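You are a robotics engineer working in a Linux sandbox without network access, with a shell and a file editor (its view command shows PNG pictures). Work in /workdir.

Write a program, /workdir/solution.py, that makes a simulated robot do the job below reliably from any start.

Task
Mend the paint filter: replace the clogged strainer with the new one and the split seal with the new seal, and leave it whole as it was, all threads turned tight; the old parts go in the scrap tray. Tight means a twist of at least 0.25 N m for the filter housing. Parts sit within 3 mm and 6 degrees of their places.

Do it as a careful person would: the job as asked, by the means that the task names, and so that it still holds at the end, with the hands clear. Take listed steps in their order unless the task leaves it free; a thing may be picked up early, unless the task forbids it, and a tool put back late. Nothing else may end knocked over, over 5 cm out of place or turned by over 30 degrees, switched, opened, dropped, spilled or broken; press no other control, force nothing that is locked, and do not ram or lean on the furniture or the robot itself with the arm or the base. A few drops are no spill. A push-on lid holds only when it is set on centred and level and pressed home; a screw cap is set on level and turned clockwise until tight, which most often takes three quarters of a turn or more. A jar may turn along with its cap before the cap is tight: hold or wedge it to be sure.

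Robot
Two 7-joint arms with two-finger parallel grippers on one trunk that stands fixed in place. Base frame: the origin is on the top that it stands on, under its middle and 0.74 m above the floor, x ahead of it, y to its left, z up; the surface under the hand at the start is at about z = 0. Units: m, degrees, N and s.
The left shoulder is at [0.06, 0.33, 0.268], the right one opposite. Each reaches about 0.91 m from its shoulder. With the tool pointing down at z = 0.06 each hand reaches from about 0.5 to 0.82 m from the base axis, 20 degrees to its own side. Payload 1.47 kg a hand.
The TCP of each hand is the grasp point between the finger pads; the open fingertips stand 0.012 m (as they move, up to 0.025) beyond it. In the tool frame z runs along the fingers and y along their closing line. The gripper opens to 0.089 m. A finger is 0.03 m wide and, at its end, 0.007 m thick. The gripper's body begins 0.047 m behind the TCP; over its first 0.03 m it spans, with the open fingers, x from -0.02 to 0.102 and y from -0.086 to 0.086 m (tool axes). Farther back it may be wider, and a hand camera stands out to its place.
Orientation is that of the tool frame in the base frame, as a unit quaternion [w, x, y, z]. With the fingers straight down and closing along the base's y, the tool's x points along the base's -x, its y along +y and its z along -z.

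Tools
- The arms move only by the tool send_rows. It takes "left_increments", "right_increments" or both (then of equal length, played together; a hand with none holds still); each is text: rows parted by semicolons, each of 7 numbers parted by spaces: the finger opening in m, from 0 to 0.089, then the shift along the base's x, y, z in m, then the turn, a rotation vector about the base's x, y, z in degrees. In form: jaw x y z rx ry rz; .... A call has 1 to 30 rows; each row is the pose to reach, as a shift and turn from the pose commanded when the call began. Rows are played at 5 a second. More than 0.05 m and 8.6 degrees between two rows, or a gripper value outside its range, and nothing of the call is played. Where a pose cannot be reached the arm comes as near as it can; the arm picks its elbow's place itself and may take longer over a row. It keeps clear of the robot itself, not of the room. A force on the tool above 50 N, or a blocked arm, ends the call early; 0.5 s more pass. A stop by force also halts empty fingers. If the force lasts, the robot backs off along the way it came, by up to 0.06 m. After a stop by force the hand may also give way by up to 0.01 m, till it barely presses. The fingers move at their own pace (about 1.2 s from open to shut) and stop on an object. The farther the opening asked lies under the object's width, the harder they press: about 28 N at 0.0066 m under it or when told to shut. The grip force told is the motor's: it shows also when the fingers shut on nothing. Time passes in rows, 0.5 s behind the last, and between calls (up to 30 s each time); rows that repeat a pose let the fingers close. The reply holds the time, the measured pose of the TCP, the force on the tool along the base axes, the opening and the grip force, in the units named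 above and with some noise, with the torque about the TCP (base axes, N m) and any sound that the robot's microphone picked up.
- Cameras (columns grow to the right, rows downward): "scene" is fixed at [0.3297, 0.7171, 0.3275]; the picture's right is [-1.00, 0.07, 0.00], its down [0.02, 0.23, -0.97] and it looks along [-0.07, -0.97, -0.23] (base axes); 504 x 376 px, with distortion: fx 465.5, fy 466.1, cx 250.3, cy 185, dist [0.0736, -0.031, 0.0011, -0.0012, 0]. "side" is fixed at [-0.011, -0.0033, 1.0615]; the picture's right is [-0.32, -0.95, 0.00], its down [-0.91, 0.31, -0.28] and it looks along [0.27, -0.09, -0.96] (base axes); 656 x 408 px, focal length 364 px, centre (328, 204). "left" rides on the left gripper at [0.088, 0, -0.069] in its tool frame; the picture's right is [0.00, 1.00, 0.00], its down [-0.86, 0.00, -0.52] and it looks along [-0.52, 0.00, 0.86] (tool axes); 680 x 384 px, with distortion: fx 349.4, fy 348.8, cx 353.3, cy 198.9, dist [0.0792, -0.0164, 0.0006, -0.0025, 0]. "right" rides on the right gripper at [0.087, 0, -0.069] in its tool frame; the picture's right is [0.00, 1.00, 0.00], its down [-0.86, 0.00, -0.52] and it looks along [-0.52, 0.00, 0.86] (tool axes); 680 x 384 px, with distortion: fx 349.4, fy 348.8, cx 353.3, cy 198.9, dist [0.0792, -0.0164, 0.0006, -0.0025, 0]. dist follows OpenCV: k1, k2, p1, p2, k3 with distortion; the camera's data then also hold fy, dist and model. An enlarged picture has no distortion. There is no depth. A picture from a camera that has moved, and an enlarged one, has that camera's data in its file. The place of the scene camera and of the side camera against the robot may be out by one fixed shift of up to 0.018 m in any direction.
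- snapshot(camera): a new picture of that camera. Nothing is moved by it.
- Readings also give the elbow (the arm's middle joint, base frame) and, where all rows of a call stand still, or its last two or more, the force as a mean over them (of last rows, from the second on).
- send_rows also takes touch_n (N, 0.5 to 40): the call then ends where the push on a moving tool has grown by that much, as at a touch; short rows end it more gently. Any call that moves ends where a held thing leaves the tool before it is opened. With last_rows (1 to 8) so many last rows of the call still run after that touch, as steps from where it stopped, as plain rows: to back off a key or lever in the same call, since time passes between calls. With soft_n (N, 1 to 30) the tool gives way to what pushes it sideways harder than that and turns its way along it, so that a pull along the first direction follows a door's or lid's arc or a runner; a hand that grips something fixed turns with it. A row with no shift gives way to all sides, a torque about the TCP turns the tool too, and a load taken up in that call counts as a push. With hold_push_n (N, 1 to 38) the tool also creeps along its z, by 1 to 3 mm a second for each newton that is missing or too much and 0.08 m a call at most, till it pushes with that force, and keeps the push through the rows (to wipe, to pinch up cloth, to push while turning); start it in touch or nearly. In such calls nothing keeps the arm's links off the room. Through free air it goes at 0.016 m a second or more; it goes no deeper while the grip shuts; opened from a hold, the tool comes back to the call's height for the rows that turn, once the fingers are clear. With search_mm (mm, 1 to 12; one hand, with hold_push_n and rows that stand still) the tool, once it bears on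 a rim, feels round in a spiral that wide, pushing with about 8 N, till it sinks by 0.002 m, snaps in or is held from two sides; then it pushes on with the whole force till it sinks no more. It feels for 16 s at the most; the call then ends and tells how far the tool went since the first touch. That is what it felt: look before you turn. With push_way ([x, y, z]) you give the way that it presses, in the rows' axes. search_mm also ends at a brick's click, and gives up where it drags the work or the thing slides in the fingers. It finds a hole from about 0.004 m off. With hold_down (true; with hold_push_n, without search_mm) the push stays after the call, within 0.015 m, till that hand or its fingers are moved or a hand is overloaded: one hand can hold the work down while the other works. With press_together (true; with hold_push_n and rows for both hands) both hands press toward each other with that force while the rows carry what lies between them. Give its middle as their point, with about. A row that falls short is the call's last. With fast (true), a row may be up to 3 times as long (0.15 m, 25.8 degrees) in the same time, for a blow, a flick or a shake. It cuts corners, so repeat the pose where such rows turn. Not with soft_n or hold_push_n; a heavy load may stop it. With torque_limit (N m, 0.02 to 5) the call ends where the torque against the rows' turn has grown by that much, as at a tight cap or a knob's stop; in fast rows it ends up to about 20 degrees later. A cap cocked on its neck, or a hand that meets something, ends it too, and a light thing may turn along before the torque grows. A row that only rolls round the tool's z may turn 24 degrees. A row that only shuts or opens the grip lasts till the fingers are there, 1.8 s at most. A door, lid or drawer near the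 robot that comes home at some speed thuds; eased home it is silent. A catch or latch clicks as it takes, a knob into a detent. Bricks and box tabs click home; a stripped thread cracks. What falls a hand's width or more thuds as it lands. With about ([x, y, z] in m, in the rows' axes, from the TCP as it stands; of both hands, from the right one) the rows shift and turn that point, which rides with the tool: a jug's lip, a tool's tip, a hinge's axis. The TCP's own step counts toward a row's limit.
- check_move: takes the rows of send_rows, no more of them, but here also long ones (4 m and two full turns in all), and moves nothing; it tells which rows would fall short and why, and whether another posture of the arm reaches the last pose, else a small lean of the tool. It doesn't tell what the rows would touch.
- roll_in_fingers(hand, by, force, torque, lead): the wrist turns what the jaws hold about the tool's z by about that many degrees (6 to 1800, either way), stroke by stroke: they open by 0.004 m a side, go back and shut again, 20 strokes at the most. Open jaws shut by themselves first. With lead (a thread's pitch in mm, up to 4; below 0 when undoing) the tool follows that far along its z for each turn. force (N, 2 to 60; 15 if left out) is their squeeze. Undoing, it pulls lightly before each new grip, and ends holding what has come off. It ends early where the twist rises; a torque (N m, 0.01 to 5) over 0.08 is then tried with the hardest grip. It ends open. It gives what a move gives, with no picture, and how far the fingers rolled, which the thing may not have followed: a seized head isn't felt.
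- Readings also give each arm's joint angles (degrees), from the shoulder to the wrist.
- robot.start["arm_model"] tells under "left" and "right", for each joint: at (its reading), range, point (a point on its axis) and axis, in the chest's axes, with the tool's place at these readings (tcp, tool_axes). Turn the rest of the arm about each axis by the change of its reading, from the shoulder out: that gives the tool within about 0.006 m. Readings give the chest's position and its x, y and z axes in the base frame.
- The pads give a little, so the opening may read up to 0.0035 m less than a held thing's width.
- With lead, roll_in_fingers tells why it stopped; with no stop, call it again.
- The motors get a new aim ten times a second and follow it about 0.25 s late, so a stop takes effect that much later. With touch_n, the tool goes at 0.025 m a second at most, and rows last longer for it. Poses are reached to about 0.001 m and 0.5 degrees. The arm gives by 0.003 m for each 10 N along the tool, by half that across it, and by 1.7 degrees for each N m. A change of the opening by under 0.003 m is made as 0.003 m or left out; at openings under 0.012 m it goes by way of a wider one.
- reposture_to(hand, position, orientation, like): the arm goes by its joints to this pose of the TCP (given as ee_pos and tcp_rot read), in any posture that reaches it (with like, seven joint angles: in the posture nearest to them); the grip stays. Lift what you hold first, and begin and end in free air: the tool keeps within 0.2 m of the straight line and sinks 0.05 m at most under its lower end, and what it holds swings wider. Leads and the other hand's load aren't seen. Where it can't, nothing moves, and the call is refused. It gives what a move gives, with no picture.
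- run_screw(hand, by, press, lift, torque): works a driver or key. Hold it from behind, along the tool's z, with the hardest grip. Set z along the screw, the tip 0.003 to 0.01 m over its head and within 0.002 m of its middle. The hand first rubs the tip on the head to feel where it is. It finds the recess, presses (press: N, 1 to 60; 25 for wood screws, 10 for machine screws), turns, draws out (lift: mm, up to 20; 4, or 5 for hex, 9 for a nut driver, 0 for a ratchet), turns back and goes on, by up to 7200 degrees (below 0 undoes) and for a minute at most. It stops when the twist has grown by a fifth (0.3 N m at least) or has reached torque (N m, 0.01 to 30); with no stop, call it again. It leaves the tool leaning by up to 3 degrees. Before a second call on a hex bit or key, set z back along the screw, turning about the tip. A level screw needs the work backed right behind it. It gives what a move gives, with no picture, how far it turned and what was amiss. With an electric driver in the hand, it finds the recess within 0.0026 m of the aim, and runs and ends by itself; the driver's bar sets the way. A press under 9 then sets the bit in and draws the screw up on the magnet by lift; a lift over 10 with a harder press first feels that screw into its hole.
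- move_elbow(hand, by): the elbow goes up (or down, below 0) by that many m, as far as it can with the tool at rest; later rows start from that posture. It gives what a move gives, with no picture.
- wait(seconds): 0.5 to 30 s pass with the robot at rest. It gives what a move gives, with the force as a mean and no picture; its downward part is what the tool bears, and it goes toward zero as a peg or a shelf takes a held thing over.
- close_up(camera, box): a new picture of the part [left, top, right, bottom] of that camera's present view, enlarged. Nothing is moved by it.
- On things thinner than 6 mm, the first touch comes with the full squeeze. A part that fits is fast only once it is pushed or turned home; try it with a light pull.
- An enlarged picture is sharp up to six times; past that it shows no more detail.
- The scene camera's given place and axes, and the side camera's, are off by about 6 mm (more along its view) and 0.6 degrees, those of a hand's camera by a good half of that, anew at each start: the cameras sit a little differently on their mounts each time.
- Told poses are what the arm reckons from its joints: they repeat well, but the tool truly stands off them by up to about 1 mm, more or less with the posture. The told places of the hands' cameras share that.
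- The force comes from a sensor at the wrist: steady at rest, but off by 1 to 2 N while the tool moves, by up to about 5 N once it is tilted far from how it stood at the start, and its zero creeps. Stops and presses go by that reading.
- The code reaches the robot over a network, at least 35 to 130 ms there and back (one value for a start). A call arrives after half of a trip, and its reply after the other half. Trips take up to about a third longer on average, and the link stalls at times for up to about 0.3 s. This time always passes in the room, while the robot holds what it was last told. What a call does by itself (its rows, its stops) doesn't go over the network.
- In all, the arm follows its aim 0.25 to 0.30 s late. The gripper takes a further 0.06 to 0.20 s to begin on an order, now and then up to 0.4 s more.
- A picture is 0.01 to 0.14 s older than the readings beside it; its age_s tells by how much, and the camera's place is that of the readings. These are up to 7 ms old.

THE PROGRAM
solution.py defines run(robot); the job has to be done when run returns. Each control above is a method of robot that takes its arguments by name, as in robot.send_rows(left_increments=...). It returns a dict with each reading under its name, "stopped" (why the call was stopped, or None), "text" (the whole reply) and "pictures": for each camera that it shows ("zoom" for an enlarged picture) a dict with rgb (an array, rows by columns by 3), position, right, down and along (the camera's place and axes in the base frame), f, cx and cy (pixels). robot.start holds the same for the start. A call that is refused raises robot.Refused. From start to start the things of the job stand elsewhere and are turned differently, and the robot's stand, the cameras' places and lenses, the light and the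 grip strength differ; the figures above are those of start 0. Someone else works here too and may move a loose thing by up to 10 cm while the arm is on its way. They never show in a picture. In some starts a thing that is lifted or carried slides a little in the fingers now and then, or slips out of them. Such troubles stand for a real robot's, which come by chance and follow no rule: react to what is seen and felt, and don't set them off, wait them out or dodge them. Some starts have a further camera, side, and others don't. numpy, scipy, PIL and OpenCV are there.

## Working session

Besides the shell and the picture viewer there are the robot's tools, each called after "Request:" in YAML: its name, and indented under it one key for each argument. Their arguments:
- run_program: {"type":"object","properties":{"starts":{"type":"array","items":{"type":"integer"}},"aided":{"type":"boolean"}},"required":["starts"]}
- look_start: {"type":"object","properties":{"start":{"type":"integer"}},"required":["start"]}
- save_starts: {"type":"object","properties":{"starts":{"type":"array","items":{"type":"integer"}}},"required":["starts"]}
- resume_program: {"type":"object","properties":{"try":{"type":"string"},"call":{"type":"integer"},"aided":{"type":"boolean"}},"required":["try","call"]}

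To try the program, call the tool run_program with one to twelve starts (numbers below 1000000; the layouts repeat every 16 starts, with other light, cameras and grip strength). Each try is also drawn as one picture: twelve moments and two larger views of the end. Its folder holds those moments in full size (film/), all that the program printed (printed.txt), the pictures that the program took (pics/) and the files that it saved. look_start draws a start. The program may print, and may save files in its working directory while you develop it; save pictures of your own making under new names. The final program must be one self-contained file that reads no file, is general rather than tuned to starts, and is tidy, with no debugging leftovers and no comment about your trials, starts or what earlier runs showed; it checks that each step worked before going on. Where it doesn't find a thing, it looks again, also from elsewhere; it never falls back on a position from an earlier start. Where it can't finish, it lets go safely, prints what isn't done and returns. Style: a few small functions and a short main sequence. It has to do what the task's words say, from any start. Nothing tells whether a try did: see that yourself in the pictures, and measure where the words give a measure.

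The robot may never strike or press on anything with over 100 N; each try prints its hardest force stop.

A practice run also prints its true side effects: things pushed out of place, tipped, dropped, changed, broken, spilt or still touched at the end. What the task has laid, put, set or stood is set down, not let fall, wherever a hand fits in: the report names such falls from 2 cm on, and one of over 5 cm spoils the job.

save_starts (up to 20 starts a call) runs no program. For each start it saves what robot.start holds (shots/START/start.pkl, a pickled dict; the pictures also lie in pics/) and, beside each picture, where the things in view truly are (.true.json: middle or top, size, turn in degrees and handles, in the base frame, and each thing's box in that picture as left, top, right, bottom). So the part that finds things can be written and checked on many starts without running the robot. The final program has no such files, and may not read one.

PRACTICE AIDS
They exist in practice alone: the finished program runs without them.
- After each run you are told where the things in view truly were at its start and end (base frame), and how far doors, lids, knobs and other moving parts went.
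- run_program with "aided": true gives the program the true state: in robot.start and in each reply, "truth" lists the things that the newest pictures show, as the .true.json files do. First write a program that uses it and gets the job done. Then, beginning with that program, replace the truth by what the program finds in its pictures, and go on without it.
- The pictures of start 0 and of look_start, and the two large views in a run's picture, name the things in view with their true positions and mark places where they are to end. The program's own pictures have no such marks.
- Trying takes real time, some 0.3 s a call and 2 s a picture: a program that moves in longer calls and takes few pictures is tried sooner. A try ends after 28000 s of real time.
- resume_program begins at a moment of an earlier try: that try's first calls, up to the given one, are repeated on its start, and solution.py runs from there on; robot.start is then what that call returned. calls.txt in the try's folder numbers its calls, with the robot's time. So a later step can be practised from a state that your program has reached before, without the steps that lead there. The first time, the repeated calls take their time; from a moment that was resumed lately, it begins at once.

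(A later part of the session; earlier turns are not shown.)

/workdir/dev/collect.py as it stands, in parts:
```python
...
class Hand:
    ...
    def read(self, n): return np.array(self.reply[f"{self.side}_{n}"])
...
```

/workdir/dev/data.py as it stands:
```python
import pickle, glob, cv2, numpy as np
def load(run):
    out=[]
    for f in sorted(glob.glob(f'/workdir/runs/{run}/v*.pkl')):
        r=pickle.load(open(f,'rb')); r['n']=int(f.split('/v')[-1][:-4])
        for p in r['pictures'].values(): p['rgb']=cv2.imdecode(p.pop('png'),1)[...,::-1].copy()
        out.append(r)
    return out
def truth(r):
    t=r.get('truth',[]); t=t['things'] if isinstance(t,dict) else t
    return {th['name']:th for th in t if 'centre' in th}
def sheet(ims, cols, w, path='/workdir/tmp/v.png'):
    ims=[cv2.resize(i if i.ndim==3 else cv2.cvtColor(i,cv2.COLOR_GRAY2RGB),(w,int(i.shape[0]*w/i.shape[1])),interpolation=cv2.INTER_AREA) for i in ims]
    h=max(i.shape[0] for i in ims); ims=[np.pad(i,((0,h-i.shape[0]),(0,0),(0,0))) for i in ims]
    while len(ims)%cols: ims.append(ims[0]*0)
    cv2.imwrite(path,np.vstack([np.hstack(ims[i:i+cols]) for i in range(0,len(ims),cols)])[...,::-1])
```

View /workdir/tmp/v.png

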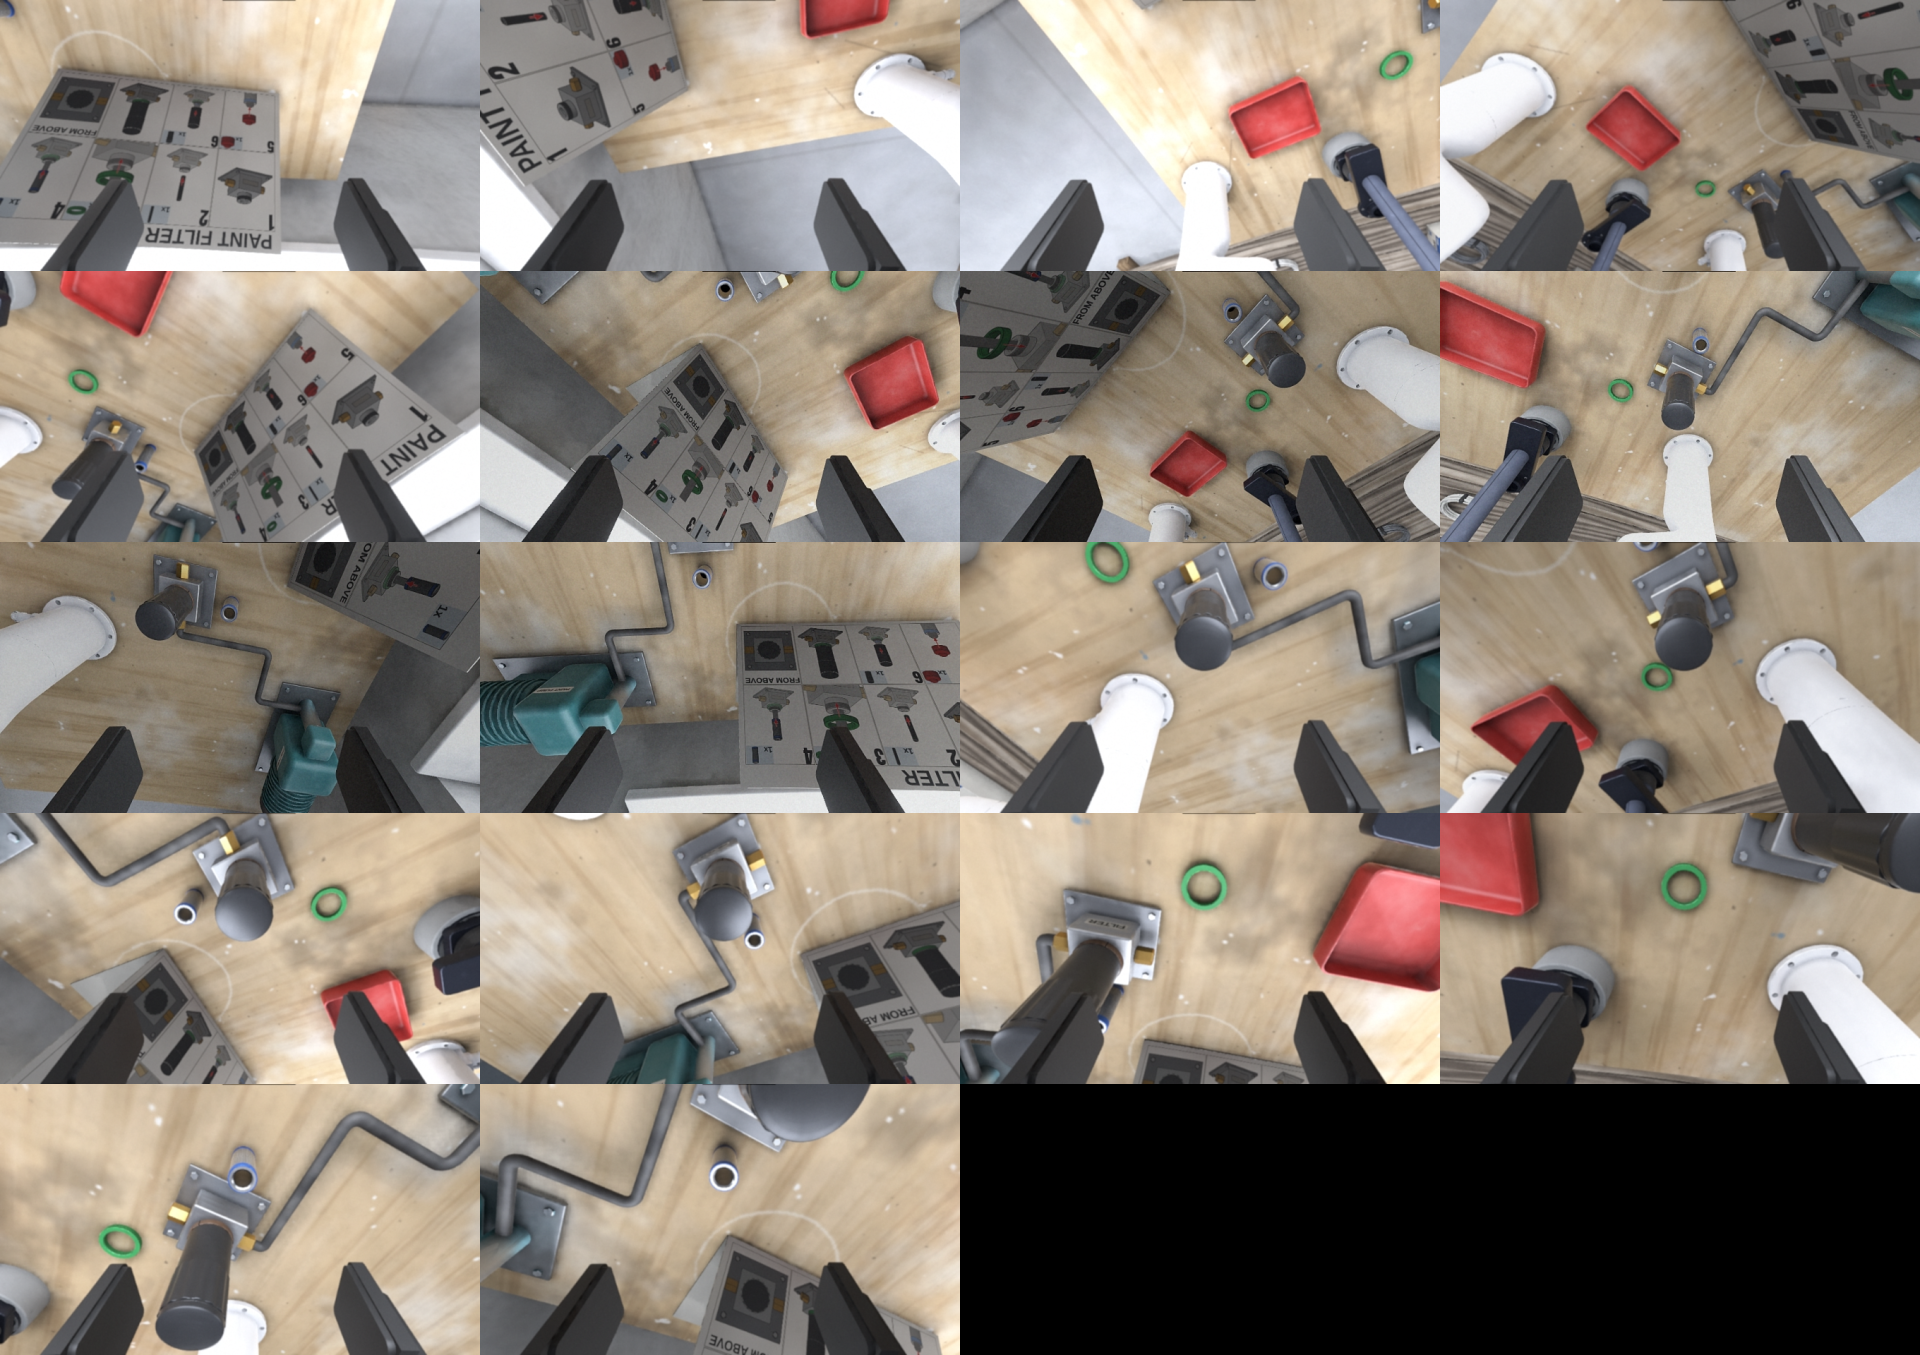

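```bash
cd /workdir; cat dev/xlib.py; cat > /tmp/a.py <<'E'
import sys,pickle,json,glob; sys.path.insert(0,'/workdir/dev')
from data import *
for s in range(16):
    T={}
    for f in glob.glob(f'/workdir/shots/{s}/pics/*.true.json'):
        for th in json.load(open(f))['things']:
            if 'centre' in th: T[th['name']]=th
    print(s, ' | '.join(f"{k[:10]} {v['centre'][:2]} {int(v['yaw'])}" for k,v in sorted(T.items()) if k in('filter housing','new seal','new strainer','scrap tray','leaflet')))
E
python3 /tmp/a.py; cat runs/013_start17/printed.txt | head
```

```text
import numpy as np, cv2, json, pickle
from scipy.spatial.transform import Rotation as Rot

def down(yaw):
    return Rot.from_euler('z', yaw, degrees=True) * Rot.from_quat([0, 1, 0, 0])

class Arm:
    def __init__(s, robot, hand):
        s.robot, s.hand = robot, hand
        s.r = robot.start
        s.jaw = 0.089 if s.r[hand+'_grip_force'] < 1 and s.r[hand+'_finger_gap']>0.085 else (0.0 if s.r[hand+'_grip_force']>1 else s.r[hand+'_finger_gap'])
        s.f = open('log.txt','a')
        s.cp, s.cr = s.pos, s.rot
    @property
    def pos(s): return np.array(s.r[s.hand+'_ee_pos'])
    @property
    def rot(s):
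        w,x,y,z = s.r[s.hand+'_tcp_rot']; return Rot.from_quat([x,y,z,w])
    @property
    def yaw(s):
        x = s.rot.apply([-1,0,0]); return np.degrees(np.arctan2(x[1],x[0]))
    def note(s, tag, r, show=True):
        s.r = r; h=s.hand
        s.f.write('== '+tag+'\n'+r['text']+'\n'); s.f.flush()
        extra=[l for l in r['text'].split('\n') if not l.startswith(('left_','right_','chest','clock','stopped','stops so','left joints','right joints'))]
        if show: print(f"#{s.robot._n} {tag} t={r['clock']} p={r[h+'_ee_pos']} yaw={s.yaw:.1f} F={r[h+'_contact_force']} T={r[h+'_torque']} gap={r[h+'_finger_gap']} g={r[h+'_grip_force']} stop={r['stopped']}".replace(' stop=None','').replace('the force on the tool changed by as much as was asked','TOUCH').replace("; the commanded pose now lies on the row's line, as far along as the tool got",'').replace('; the commanded pose is now the measured one',''), ' | '.join(extra), r.get(h+'_mean force',''))
        return r
    def rows(s, rows, tag='rows', show=True, **k):
        txt = '; '.join(' '.join(f'{v:.5f}' for v in row) for row in rows)
        r = s.note(tag, s.robot.send_rows(**{s.hand+'_increments': txt}, **k), show)
        if r['stopped'] or 'hold_push_n' in k or 'soft_n' in k: s.cp, s.cr = s.pos, s.rot
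        else: s.cp = s.cp+np.array(rows[-1][1:4]); s.cr = Rot.from_rotvec(rows[-1][4:7],degrees=True)*s.cr
        return r
    def sync(s):
        s.note('wait', s.robot.wait(seconds=0.5)); s.cp, s.cr = s.pos, s.rot
    def go(s, p=None, yaw=None, jaw=None, step=0.04, tag='go', rot=None, **k):
        if jaw is not None: s.jaw = jaw
        p = s.cp if p is None else np.array(p, float)
        d = p - s.cp
        if rot is not None:
            rv = (rot * s.cr.inv()).as_rotvec(degrees=True)
        elif yaw is None: rv = np.zeros(3)
        else: rv = (down(yaw) * s.cr.inv()).as_rotvec(degrees=True)
        n = int(max(1, np.ceil(np.linalg.norm(d)/step), np.ceil(np.linalg.norm(rv)/8)))
        assert n <= 30, n
        return s.rows([[s.jaw, *(d*(i+1)/n), *(rv*(i+1)/n)] for i in range(n)], tag, **k)
    def by(s, d, **k): return s.go(s.cp+np.array(d), **k)
    def grip(s, jaw, tag='grip'):
        s.jaw = jaw
        return s.rows([[jaw,0,0,0,0,0,0]]*3, tag)
    def roll(s, **k):
        r = s.note('roll %s'%k, s.robot.roll_in_fingers(hand=s.hand, **k))
        s.jaw = 0.0 if r[s.hand+'_grip_force']>1 else r[s.hand+'_finger_gap']
        s.cp, s.cr = s.pos, s.rot
        return r
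    def snap(s, name, cam=None, box=None):
        cam = cam or s.hand
        r = s.robot.snapshot(camera=cam) if box is None else s.robot.close_up(camera=cam, box=[int(b) for b in box])
        p = r['pictures'][cam if box is None else 'zoom']
        cv2.imwrite(name+'.png', p['rgb'][...,::-1])
        pickle.dump(r, open(name+'.pkl','wb'))
        if 'truth' in r: s.truth = r['truth']
        return r
    def zoom_at(s, name, cam, P, half):
        p = s.cams[cam]; d = np.array(P)-p['position']; z = d@p['along']
        u = p['cx']+p['f']*(d@p['right'])/z; v = p['cy']+p['f']*(d@p['down'])/z; h = half*p['f']/z
        return s.snap(name, cam, [max(0,u-h*1.33), max(0,v-h), u+h*1.33, v+h])
    def post(s, p, yaw):
        q = posture(MODEL[s.hand], np.array(p,float), yaw)
        x,y,z,w = down(yaw).as_quat()
        r = s.note('reposture %s'%np.round(q), s.robot.reposture_to(hand=s.hand, position=[float(v) for v in p], orientation=[w,x,y,z], like=[float(v) for v in q]))
        s.cp, s.cr = np.array(p,float), down(yaw)
        print('   q', r[s.hand+'_joint angles'])
    def q(s): print('   q', s.r[s.hand+'_joint angles'])
def fk(m, q):
    R, t = np.eye(3), np.zeros(3)
    for a, p, at, v in zip(m['axis'], m['point'], m['at'], q):
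        a = np.array(a); Ri = Rot.from_rotvec(a/np.linalg.norm(a)*np.radians(v-at)).as_matrix()
        t = t + R@(p - Ri@np.array(p)); R = R@Ri
    return R@np.array(m['tcp'])+t+[0,0,0.268], R@np.array(m['tool_axes']).T
def posture(m, p, yaw):
    from scipy.optimize import least_squares
    sg = m['axis'][0][2]; b = np.array(m['point'][0]); az = np.degrees(np.arctan2(p[1]-b[1], p[0]-b[0]))
    j7 = -sg*((yaw+180-az+180)%360-180)
    def res(x):
        P,R = fk(m,[x[0],x[1],0,x[2],0,x[3],x[4]])
        return np.r_[P-p, 0.2*(Rot.from_matrix(R)*down(yaw).inv()).as_rotvec()]
    x = least_squares(res,[sg*az,0,90,90,j7]).x
    return np.array([x[0],x[1],0,x[2],0,x[3],x[4]])
def things(r):
    t = r['truth']; t = t['things'] if isinstance(t, dict) else t
    return {th['name']: th for th in t if 'centre' in th}
def show_truth(r, only=('seal','strainer','filter')):
    print('   truth:', '; '.join(f"{n} {t['centre']} y{t['yaw']} t{t['tilt']}" for n,t in things(r).items() if any(k in n for k in only)))
CAMS = pickle.load(open('/workdir/shots/5/start.pkl','rb'))['pictures']
MODEL = pickle.load(open('/workdir/shots/5/start.pkl','rb'))['arm_model']
0 filter hou [0.25, -0.22] -90 | leaflet [0.538, 0.039] -93 | new seal [0.158, -0.12] -99 | new strain [0.338, -0.218] -60 | scrap tray [0.16, 0.12] -90
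1 filter hou [0.57, 0.05] 0 | new seal [0.585, -0.059] 26 | new strain [0.349, 0.003] -29 | scrap tray [0.23, -0.04] 0
2 filter hou [0.375, 0.092] -135 | new seal [0.456, 0.297] 96 | new strain [0.476, 0.183] -28 | scrap tray [0.551, 0.396] -135
3 filter hou [0.25, -0.22] -90 | leaflet [0.496, -0.028] -89 | new seal [0.283, -0.075] -53 | new strain [0.157, -0.093] -43
4 filter hou [0.375, 0.092] -135 | leaflet [0.715, 0.08] -120 | new seal [0.514, 0.173] 148 | new strain [0.415, 0.195] 124 | scrap tray [0.38, 0.379] -35
5 filter hou [0.375, 0.092] -135 | new seal [0.282, 0.211] -27 | new strain [0.528, 0.148] -92 | scrap tray [0.424, 0.398] -25
6 filter hou [0.25, -0.22] -90 | leaflet [0.533, -0.11] -81 | new seal [0.166, -0.197] -152 | new strain [0.362, -0.073] -121 | scrap tray [0.16, 0.12] -90
7 filter hou [0.375, 0.092] -135 | new seal [0.37, 0.21] -18 | new strain [0.466, 0.002] 56 | scrap tray [0.551, 0.396] -135
8 filter hou [0.375, 0.092] -135 | new seal [0.45, 0.015] -160 | new strain [0.423, 0.266] 136
9 filter hou [0.52, 0.05] 0 | leaflet [0.402, 0.332] -3 | new seal [0.409, 0.119] -58 | new strain [0.451, 0.044] -110
10 filter hou [0.25, -0.22] -90 | leaflet [0.509, -0.142] -85 | new seal [0.219, -0.035] 63 | new strain [0.319, -0.189] 66
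11 filter hou [0.403, -0.12] -45 | leaflet [0.465, 0.2] -50 | new seal [0.382, 0.05] 55 | new strain [0.376, -0.23] 21
12 filter hou [0.3, -0.17] -90 | leaflet [0.517, 0.075] -86 | new seal [0.33, -0.036] -1 | new strain [0.37, -0.148] -133 | scrap tray [0.154, 0.035] -7
13 filter hou [0.57, 0.05] 0 | leaflet [0.488, 0.335] -3 | new seal [0.374, 0.039] -134 | new strain [0.607, -0.044] -73 | scrap tray [0.385, -0.113] -24
14 filter hou [0.52, 0.05] 0 | leaflet [0.421, 0.341] -1 | new seal [0.556, 0.144] -56 | new strain [0.335, -0.177] -99
15 filter hou [0.47, 0.05] 0 | leaflet [0.358, 0.327] 5 | new seal [0.339, 0.068] 24 | new strain [0.434, 0.14] -127
```

```bash
cd /workdir/dev; cat >> data.py <<'E'
RUNS=['012_start0','013_start17','012_start2','013_start19','013_start4','013_start21','013_start22','013_start7','013_start8','013_start9','013_start10','012_start11','013_start12','013_start13','012_start14','013_start15']
def alltruth(R):
    T={}
    for r in R: T.update(truth(r))
    return T
E
cat > /tmp/a.py <<'E'
import sys; sys.path.insert(0,'/workdir/dev')
from data import *
ims=[]
for run in RUNS:
    R=load(run); v=[p['rgb'] for r in R[1:] for p in r['pictures'].values()]
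    ims+= [v[0],v[7]]
sheet(ims,6,330)
E
python3 /tmp/a.py
```

```text
(no output)
```

View /workdir/tmp/v.png

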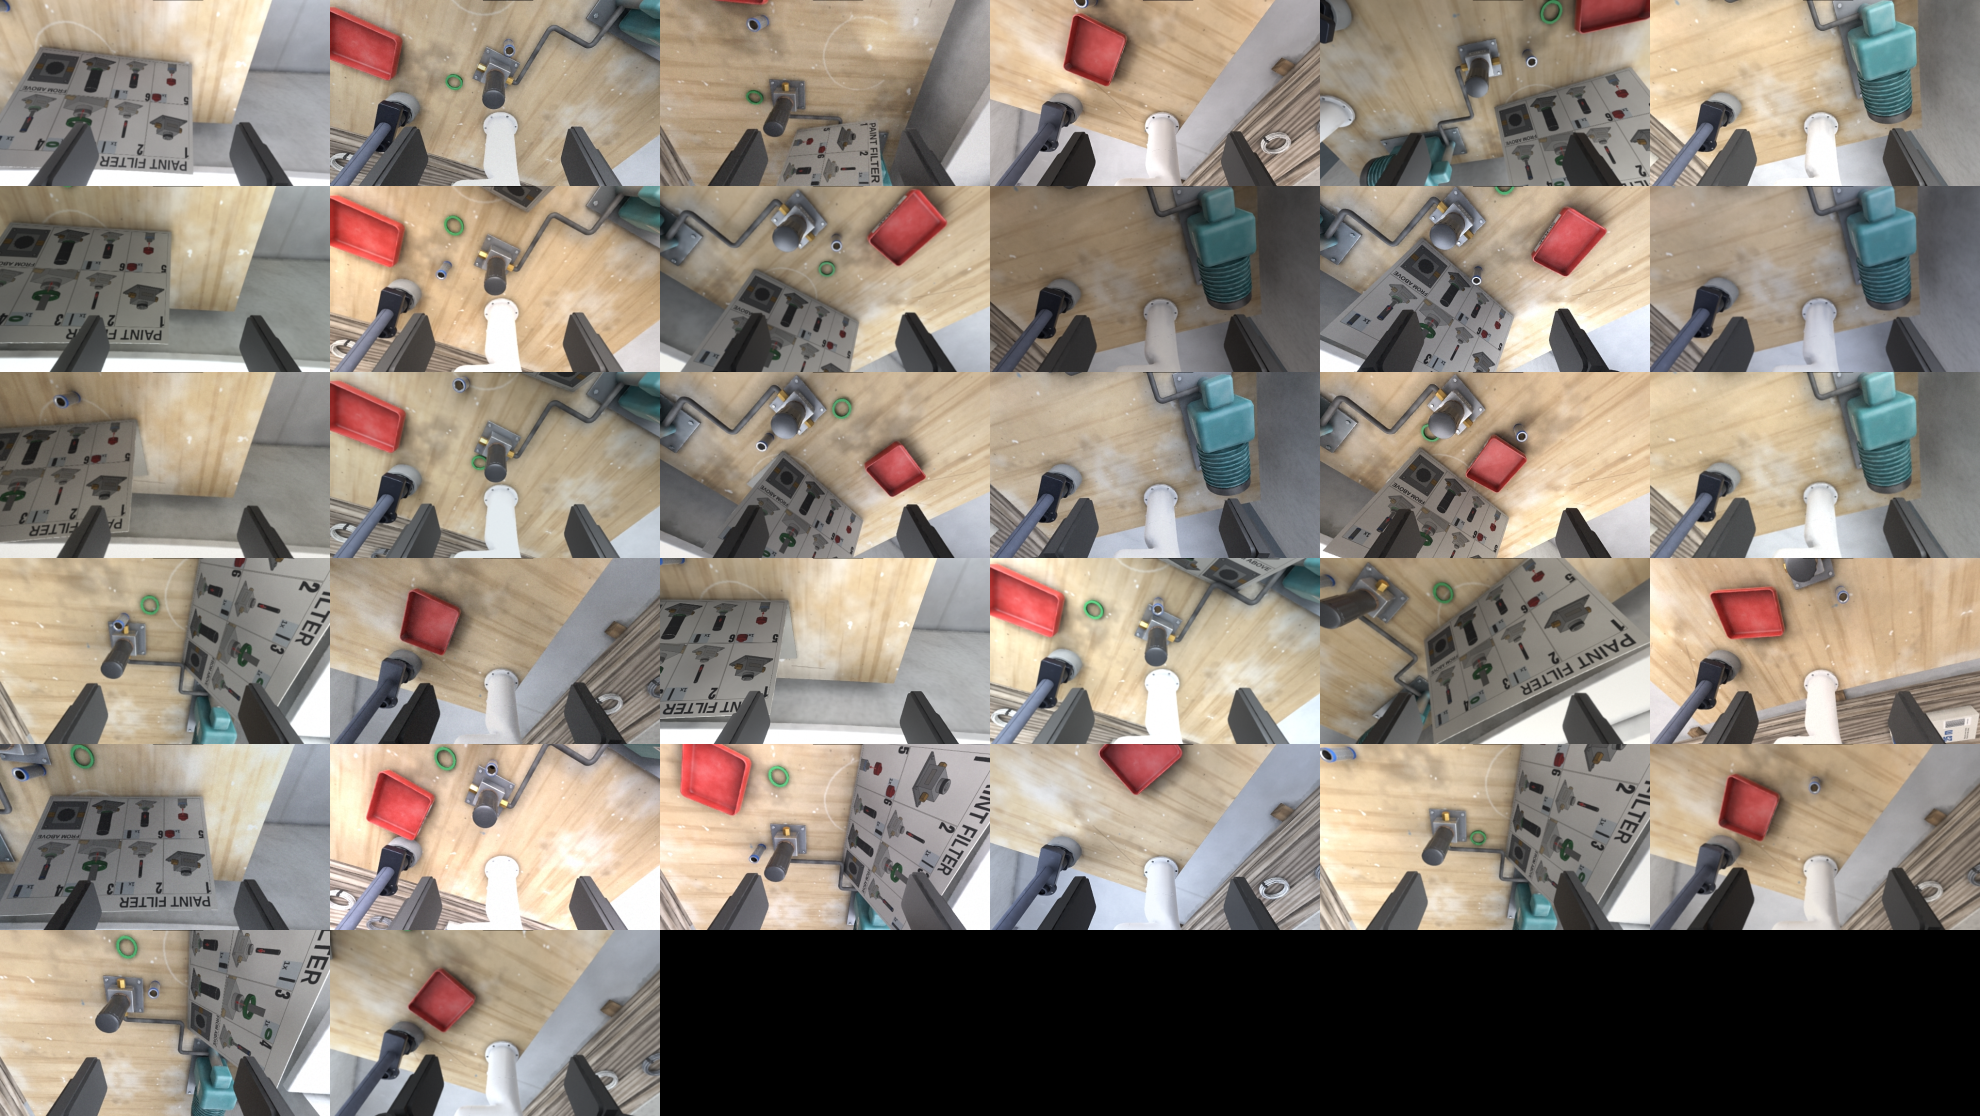

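```bash
cd /workdir/dev; cat > vis.py <<'E'
import cv2
import numpy as np
from scipy import ndimage, optimize
from scipy.spatial.transform import Rotation

CELL = 0.005
GRID = np.stack(np.meshgrid(np.arange(-0.1, 0.95, CELL), np.arange(-0.75, 0.75, CELL), indexing="ij"), -1)

def fingertip(gap):
    return np.sqrt(0.055 ** 2 - (gap / 2 - 0.009) ** 2) - 0.030

def at_height(xy, z):
    xy = np.asarray(xy, float)[..., :2]
    return np.concatenate([xy, np.full(xy.shape[:-1] + (1,), z)], -1)

class View:
    def __init__(self, reply, side):
        picture = reply["pictures"][side]
        self.side = side
        self.rgb = picture["rgb"]
        self.lens = picture["f"], picture["fy"], picture["cx"], picture["cy"], *picture["dist"]
        self.eye = np.array(picture["position"])
        self.axes = np.array([picture[k] for k in ("right", "down", "along")])
        self.tcp = np.array(reply[f"{side}_ee_pos"])
        self.tool = Rotation.from_quat(reply[f"{side}_tcp_rot"], scalar_first=True)
        self.clear = np.ones(self.rgb.shape[:2], np.float32)
        gap = reply[f"{side}_finger_gap"]
        for sign in (-1, 1):
            corners = [[x, sign * (gap / 2 + y), z] for x in (-0.018, 0.018) for y, z in
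                       ((-0.002, fingertip(gap) + 0.003), (0.011, fingertip(gap) + 0.003), (-0.002, -0.03), (0.03, -0.03))]
            outline = cv2.convexHull(self.project(self.tcp + self.tool.apply(corners)).astype(np.int32))
            cv2.fillConvexPoly(self.clear, outline, 0)
        self.clear[:4] = 0

    def project(self, points):
        fx, fy, cx, cy, k1, k2, p1, p2, k3 = self.lens
        x, y, z = np.moveaxis((points - self.eye) @ self.axes.T, -1, 0)
        z = np.maximum(z, 0.01)
        x, y = np.clip(x / z, -1.6, 1.6), np.clip(y / z, -1.2, 1.2)
        r = x * x + y * y
        gain = 1 + r * (k1 + r * (k2 + r * k3))
        return np.stack([fx * (x * gain + 2 * p1 * x * y + p2 * (r + 2 * x * x)) + cx,
                         fy * (y * gain + 2 * p2 * x * y + p1 * (r + 2 * y * y)) + cy], -1)

    def sample(self, image, pixels):
        return ndimage.map_coordinates(image, [pixels[..., 1], pixels[..., 0]], order=1)

    def chroma(self):
        r, g, b = np.moveaxis(np.log(cv2.GaussianBlur(self.rgb.astype(np.float32), (0, 0), 1.0) + 8), -1, 0)
        return np.dstack([r - g, g - b])
E
cat > /tmp/a.py <<'E'
import sys; sys.path.insert(0,'/workdir/dev')
from data import *
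from vis import *
import matplotlib; matplotlib.use('Agg')
E
python3 /tmp/a.py; cat > /tmp/a.py <<'E'
import sys; sys.path.insert(0,'/workdir/dev')
from data import *
from vis import *
tiles=[]
for run in RUNS:
    R=load(run); V=[View(r,list(r['pictures'])[0]) for r in R[1:11]]
    for side in ('left','right'):
        vs=[v for v in V if v.side==side]
        C=np.concatenate([v.chroma()[v.clear>0][::5] for v in vs])
        F=np.concatenate([v.chroma()[cv2.erode((v.clear==0).astype(np.uint8),np.ones((25,25)))>0] for v in vs])
        H=np.histogram2d(C[:,0],C[:,1],bins=160,range=[[-0.4,1.2],[-0.6,1.0]])[0]
        im=np.clip(np.log1p(H)*32,0,255).astype(np.uint8); im=cv2.applyColorMap(im,cv2.COLORMAP_JET)[...,::-1].copy()
        im=cv2.resize(im,None,fx=2,fy=2,interpolation=cv2.INTER_NEAREST)
        n=np.median(F,0); cv2.circle(im,(int((n[1]+.6)*200),int((n[0]+.4)*200)),3,(255,255,255),1)
        tiles.append(im)
        print(run,side,np.round(n,3),[np.round(np.median(v.chroma()[cv2.erode((v.clear==0).astype(np.uint8),np.ones((25,25)))>0],0),2).tolist() for v in vs[:5:2]])
sheet(tiles,8,240)
E
python3 /tmp/a.py | head -12
```

```text
Traceback (most recent call last):
  File "/tmp/a.py", line 4, in <module>
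    import matplotlib; matplotlib.use('Agg')
    ^^^^^^^^^^^^^^^^^
ModuleNotFoundError: No module named 'matplotlib'
Traceback (most recent call last):
  File "/tmp/a.py", line 6, in <module>
    R=load(run); V=[View(r,list(r['pictures'])[0]) for r in R[1:11]]
                    ~~~~^^^^^^^^^^^^^^^^^^^^^^^^^^
  File "/workdir/dev/vis.py", line 24, in __init__
    self.tcp = np.array(reply[f"{side}_ee_pos"])
                        ~~~~~^^^^^^^^^^^^^^^^^^
KeyError: 'left_ee_pos'
```

View /workdir/tmp/v.png

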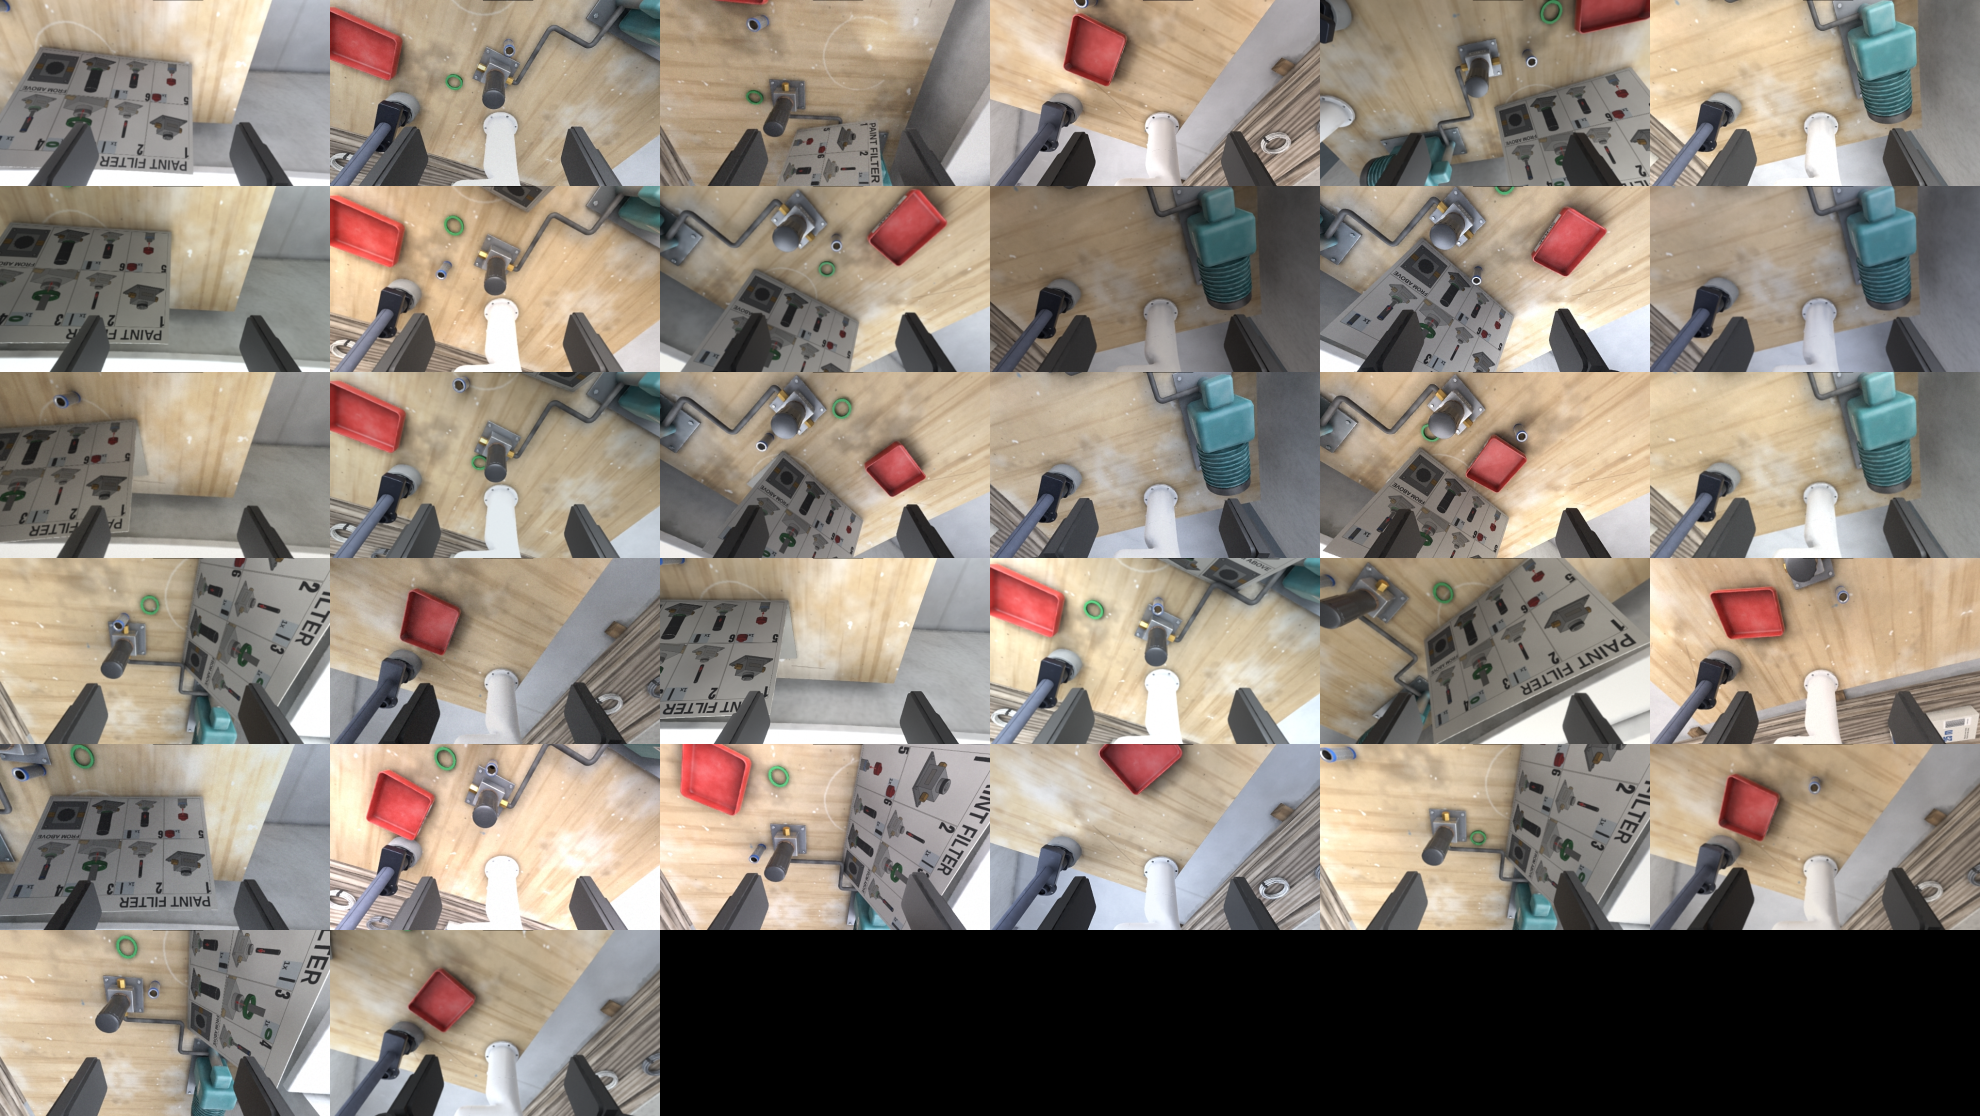

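```bash
cd /workdir/dev; python3 - <<'E'
from data import *
R=load(RUNS[0]); print(R[1].keys()); print(R[1]['text'][:300]); print({k:v for k,v in R[1]['pictures']['left'].items() if k!='rgb'})
from scipy.spatial.transform import Rotation
for run in RUNS[:6]:
  R=load(run); s=R[0]
  for side in('left','right'):
    p=s['pictures'][side]; T=Rotation.from_quat(s[side+'_tcp_rot'],scalar_first=True)
    print(np.round(T.inv().apply(np.array(p['position'])-s[side+'_ee_pos']),4), np.round(T.inv().apply(p['along']),4), np.round(T.inv().apply(p['right']),4), p['f'],p['cx'],p['cy'],p['rgb'].shape,p['dist'])
E
```

```text
dict_keys(['stopped', 'text', 'taken', 'truth', 'pictures', 'n'])
taken
{'position': array([0.2713, 0.1752, 0.4884]), 'right': array([-0.0579,  0.9984,  0.001 ]), 'down': array([0.8541, 0.049 , 0.5177]), 'along': array([ 0.5168,  0.0308, -0.8555]), 'f': 349.4, 'cx': 353.3, 'cy': 198.9, 'fy': 348.8, 'dist': array([ 0.0792, -0.0164,  0.0006, -0.0025,  0.    ]), 'model': 'radial', 'age_s': 0.02}
[ 0.0885  0.0004 -0.0684] [-0.5175  0.001   0.8557] [-2.0e-04  1.0e+00 -1.3e-03] 349.4 353.3 198.9 (384, 680, 3) [ 0.0792 -0.0164  0.0006 -0.0025  0.    ]
[ 0.0865  0.0005 -0.068 ] [-0.5177  0.0009  0.8556] [-0.001   1.     -0.0016] 349.4 353.3 198.9 (384, 680, 3) [ 0.0792 -0.0164  0.0006 -0.0025  0.    ]
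[ 0.087   0.0008 -0.0688] [-5.152e-01  2.000e-04  8.571e-01] [-3.e-04  1.e+00 -5.e-04] 349.4 353.3 198.9 (384, 680, 3) [ 0.0792 -0.0164  0.0006 -0.0025  0.    ]
[ 0.0863  0.0003 -0.0682] [-0.5157  0.0014  0.8568] [ 3.0e-04  1.0e+00 -1.4e-03] 349.4 353.3 198.9 (384, 680, 3) [ 0.0792 -0.0164  0.0006 -0.0025  0.    ]
[ 0.086  -0.0002 -0.0689] [-0.5178 -0.0011  0.8555] [8.0e-04 1.0e+00 1.7e-03] 349.4 353.3 198.9 (384, 680, 3) [ 0.0792 -0.0164  0.0006 -0.0025  0.    ]
[ 0.0863 -0.0007 -0.0683] [-0.5174 -0.0017  0.8557] [0.    1.    0.002] 349.4 353.3 198.9 (384, 680, 3) [ 0.0792 -0.0164  0.0006 -0.0025  0.    ]
[ 0.0871  0.0006 -0.0691] [-0.5167  0.0009  0.8562] [ 1.1e-03  1.0e+00 -4.0e-04] 349.4 353.3 198.9 (384, 680, 3) [ 0.0792 -0.0164  0.0006 -0.0025  0.    ]
[ 0.0861  0.     -0.0683] [-5.178e-01  5.000e-04  8.555e-01] [1.3e-03 1.0e+00 2.0e-04] 349.4 353.3 198.9 (384, 680, 3) [ 0.0792 -0.0164  0.0006 -0.0025  0.    ]
[ 0.0867  0.0004 -0.0688] [-0.5166 -0.002   0.8562] [-2.8e-03  1.0e+00  7.0e-04] 349.4 353.3 198.9 (384, 680, 3) [ 0.0792 -0.0164  0.0006 -0.0025  0.    ]
[ 0.0862  0.     -0.0689] [-5.161e-01 -7.000e-04  8.565e-01] [-0.0035  1.     -0.0013] 349.4 353.3 198.9 (384, 680, 3) [ 0.0792 -0.0164  0.0006 -0.0025  0.    ]
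[ 0.0865  0.0009 -0.0691] [-5.191e-01  5.000e-04  8.547e-01] [1.9e-03 1.0e+00 7.0e-04] 349.4 353.3 198.9 (384, 680, 3) [ 0.0792 -0.0164  0.0006 -0.0025  0.    ]
[ 0.0859  0.0003 -0.0681] [-5.184e-01  5.000e-04  8.552e-01] [8.e-04 1.e+00 1.e-04] 349.4 353.3 198.9 (384, 680, 3) [ 0.0792 -0.0164  0.0006 -0.0025  0.    ]
```

```bash
cd /workdir/dev; python3 - <<'E'
s=open('vis.py').read()
s=s.replace('''    def __init__(self, reply, side):
        picture = reply["pictures"][side]
        self.side = side
''','''    def __init__(self, picture, tcp, tool, gap):
''').replace('''        self.tcp = np.array(reply[f"{side}_ee_pos"])
        self.tool = Rotation.from_quat(reply[f"{side}_tcp_rot"], scalar_first=True)
''','''        self.tcp, self.tool = tcp, tool
''').replace('''        gap = reply[f"{side}_finger_gap"]
''','')
open('vis.py','w').write(s)
E
cat >> data.py <<'E'
def views(R, View, gap=0.0887):
    from scipy.spatial.transform import Rotation
    s=R[0]; out=[]
    for r in R[1:]:
        side=list(r['pictures'])[0]
        if side not in('left','right'): continue
        A=lambda p: Rotation.from_matrix(np.array([p['right'],p['down'],p['along']]).T)
        p0=s['pictures'][side]; T0=Rotation.from_quat(s[side+'_tcp_rot'],scalar_first=True); p=r['pictures'][side]
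        tool=A(p)*A(p0).inv()*T0; tcp=p['position']-tool.apply(T0.inv().apply(np.array(p0['position'])-s[side+'_ee_pos']))
        v=View(p,tcp,tool,r.get('gap',gap)); v.side=side; v.n=r['n']; v.truth=truth(r); out.append(v)
    return out
E
sed -i 's/V=\[View(r.*$/V=views(R,View)[:10]/' /tmp/a.py; python3 /tmp/a.py | head -12
```

```text
012_start0 left [-0.007 -0.035] [[-0.0, -0.029999999329447746], [-0.009999999776482582, -0.03999999910593033], [-0.009999999776482582, -0.03999999910593033]]
012_start0 right [-0.007 -0.02 ] [[-0.009999999776482582, -0.029999999329447746], [-0.009999999776482582, -0.019999999552965164], [-0.009999999776482582, -0.019999999552965164]]
013_start17 left [ 0.019 -0.007] [[0.029999999329447746, -0.0], [0.009999999776482582, -0.019999999552965164], [0.029999999329447746, 0.009999999776482582]]
013_start17 right [0.053 0.024] [[0.05000000074505806, 0.03999999910593033], [0.05000000074505806, 0.019999999552965164], [0.05000000074505806, 0.019999999552965164]]
012_start2 left [0.001 0.001] [[0.009999999776482582, 0.009999999776482582], [0.0, -0.0], [0.0, 0.0]]
012_start2 right [0.015 0.014] [[0.019999999552965164, 0.009999999776482582], [0.009999999776482582, 0.009999999776482582], [0.019999999552965164, 0.029999999329447746]]
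013_start19 left [-0.024  0.004] [[-0.019999999552965164, 0.009999999776482582], [-0.029999999329447746, -0.009999999776482582], [-0.019999999552965164, 0.009999999776482582]]
013_start19 right [0.045 0.035] [[0.03999999910593033, 0.029999999329447746], [0.05000000074505806, 0.03999999910593033], [0.03999999910593033, 0.03999999910593033]]
013_start4 left [-0.    -0.012] [[0.0, -0.019999999552965164], [-0.0, -0.009999999776482582], [0.009999999776482582, -0.0]]
013_start4 right [0.034 0.007] [[0.029999999329447746, 0.009999999776482582], [0.029999999329447746, 0.0], [0.03999999910593033, 0.019999999552965164]]
013_start21 left [ 0.001 -0.032] [[-0.0, -0.03999999910593033], [-0.0, -0.029999999329447746], [0.0, -0.029999999329447746]]
013_start21 right [-0.009 -0.057] [[-0.009999999776482582, -0.05999999865889549], [-0.009999999776482582, -0.05999999865889549], [-0.0, -0.05000000074505806]]
```

View /workdir/tmp/v.png

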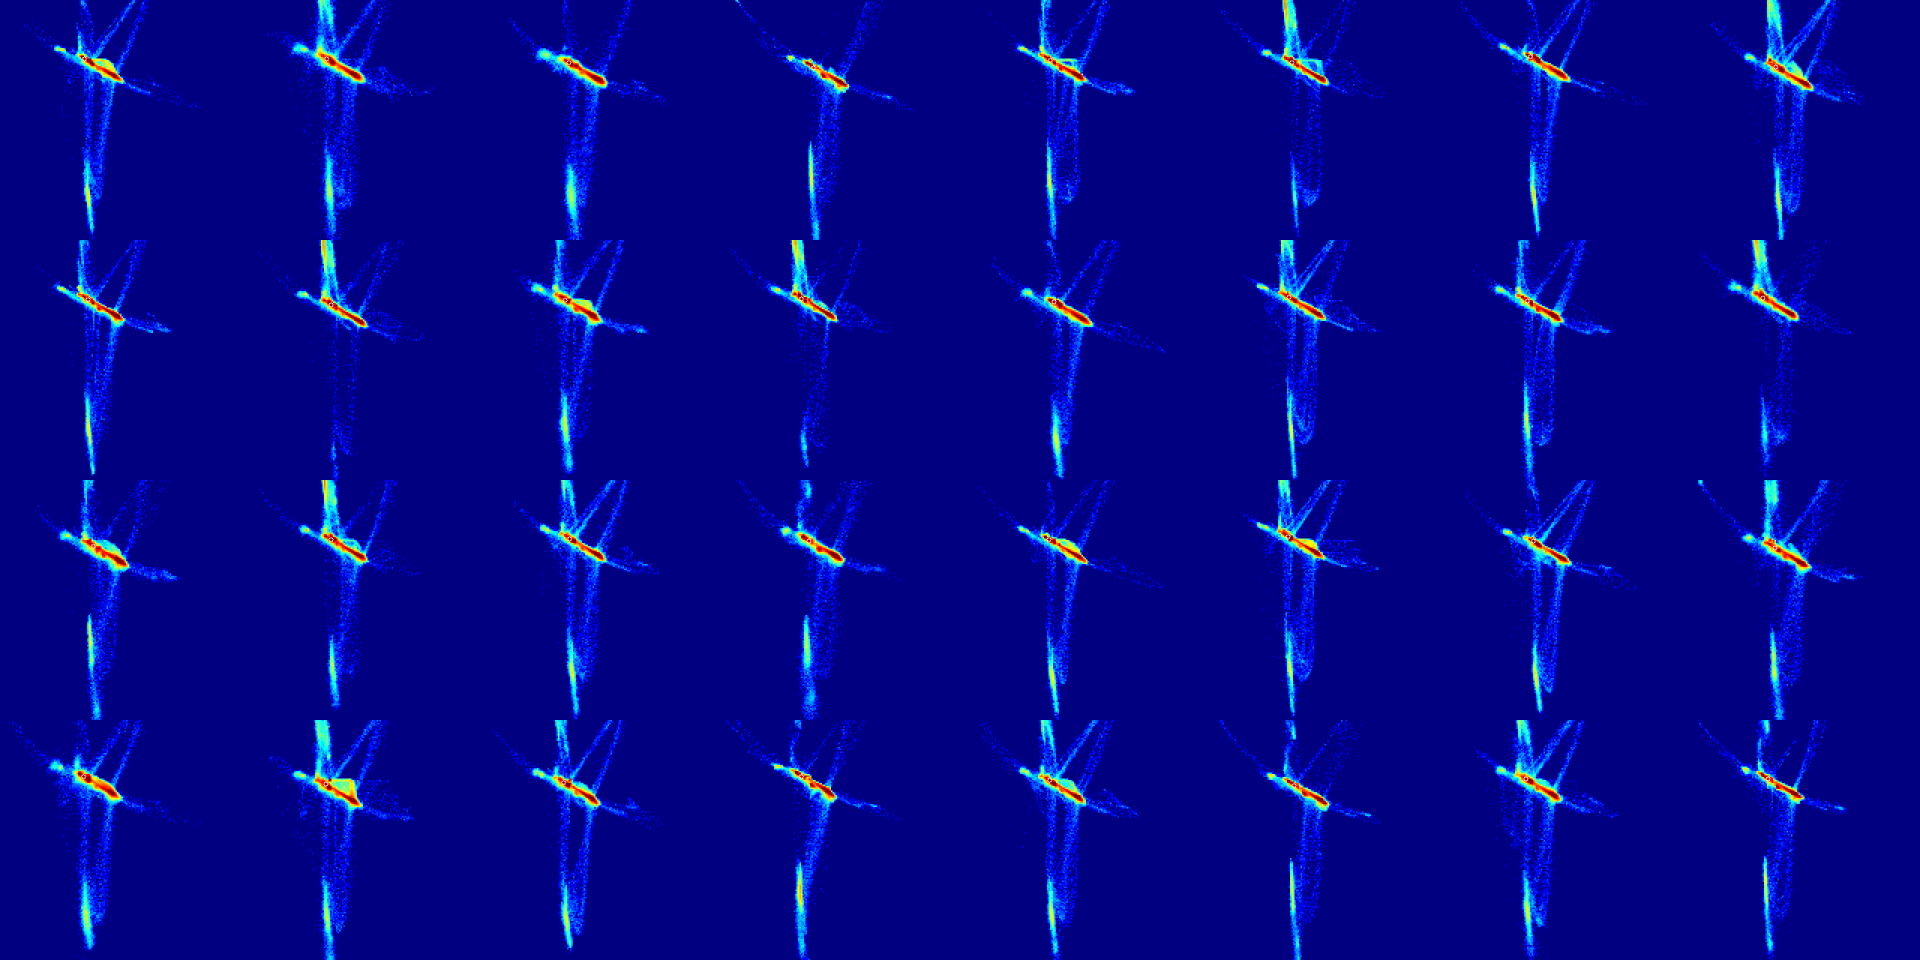

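```bash
cd /workdir/dev; python3 - <<'E'
s=open('vis.py').read()
i=s.index('    def chroma(self)')
s=s[:i].rstrip()+'\n'
s=s.replace('''        self.clear[:4] = 0
''','''        level = np.log(cv2.GaussianBlur(self.rgb.astype(np.float32), (0, 0), 0.8) + 8)
        chroma = level[..., :2] - level[..., 1:]
        chroma -= np.median(chroma[cv2.erode(1 - self.clear, np.ones((25, 25))) > 0], 0)
        self.clear[:4] = 0
        self.level = level
        self.warm, self.rosy = chroma @ [0.5, 0.87], chroma @ [0.87, -0.5]
        self.chroma = chroma
        self.wood = ((self.warm > 0.13) & (self.warm < 0.6) & (abs(self.rosy) < 0.09)).astype(np.float32) * self.clear
''')
open('vis.py','w').write(s)
E
cat > /tmp/a.py <<'E'
import sys; sys.path.insert(0,'/workdir/dev')
from data import *
from vis import *
tiles=[]
for run in [RUNS[int(a)] for a in sys.argv[1:]]:
    R=load(run); V=views(R,View)
    for v in [V[i] for i in (0,3,7,9,12,16)]:
        im=v.rgb.copy(); m=v.wood>0; im[m]=im[m]*0.5+np.array([0,0,127]); im[v.clear==0]//=3; im[v.clear==0,1]+=60
        tiles.append(im)
sheet(tiles,6,330)
E
python3 /tmp/a.py 0 1 3 6 8 12
```

```text
(no output)
```

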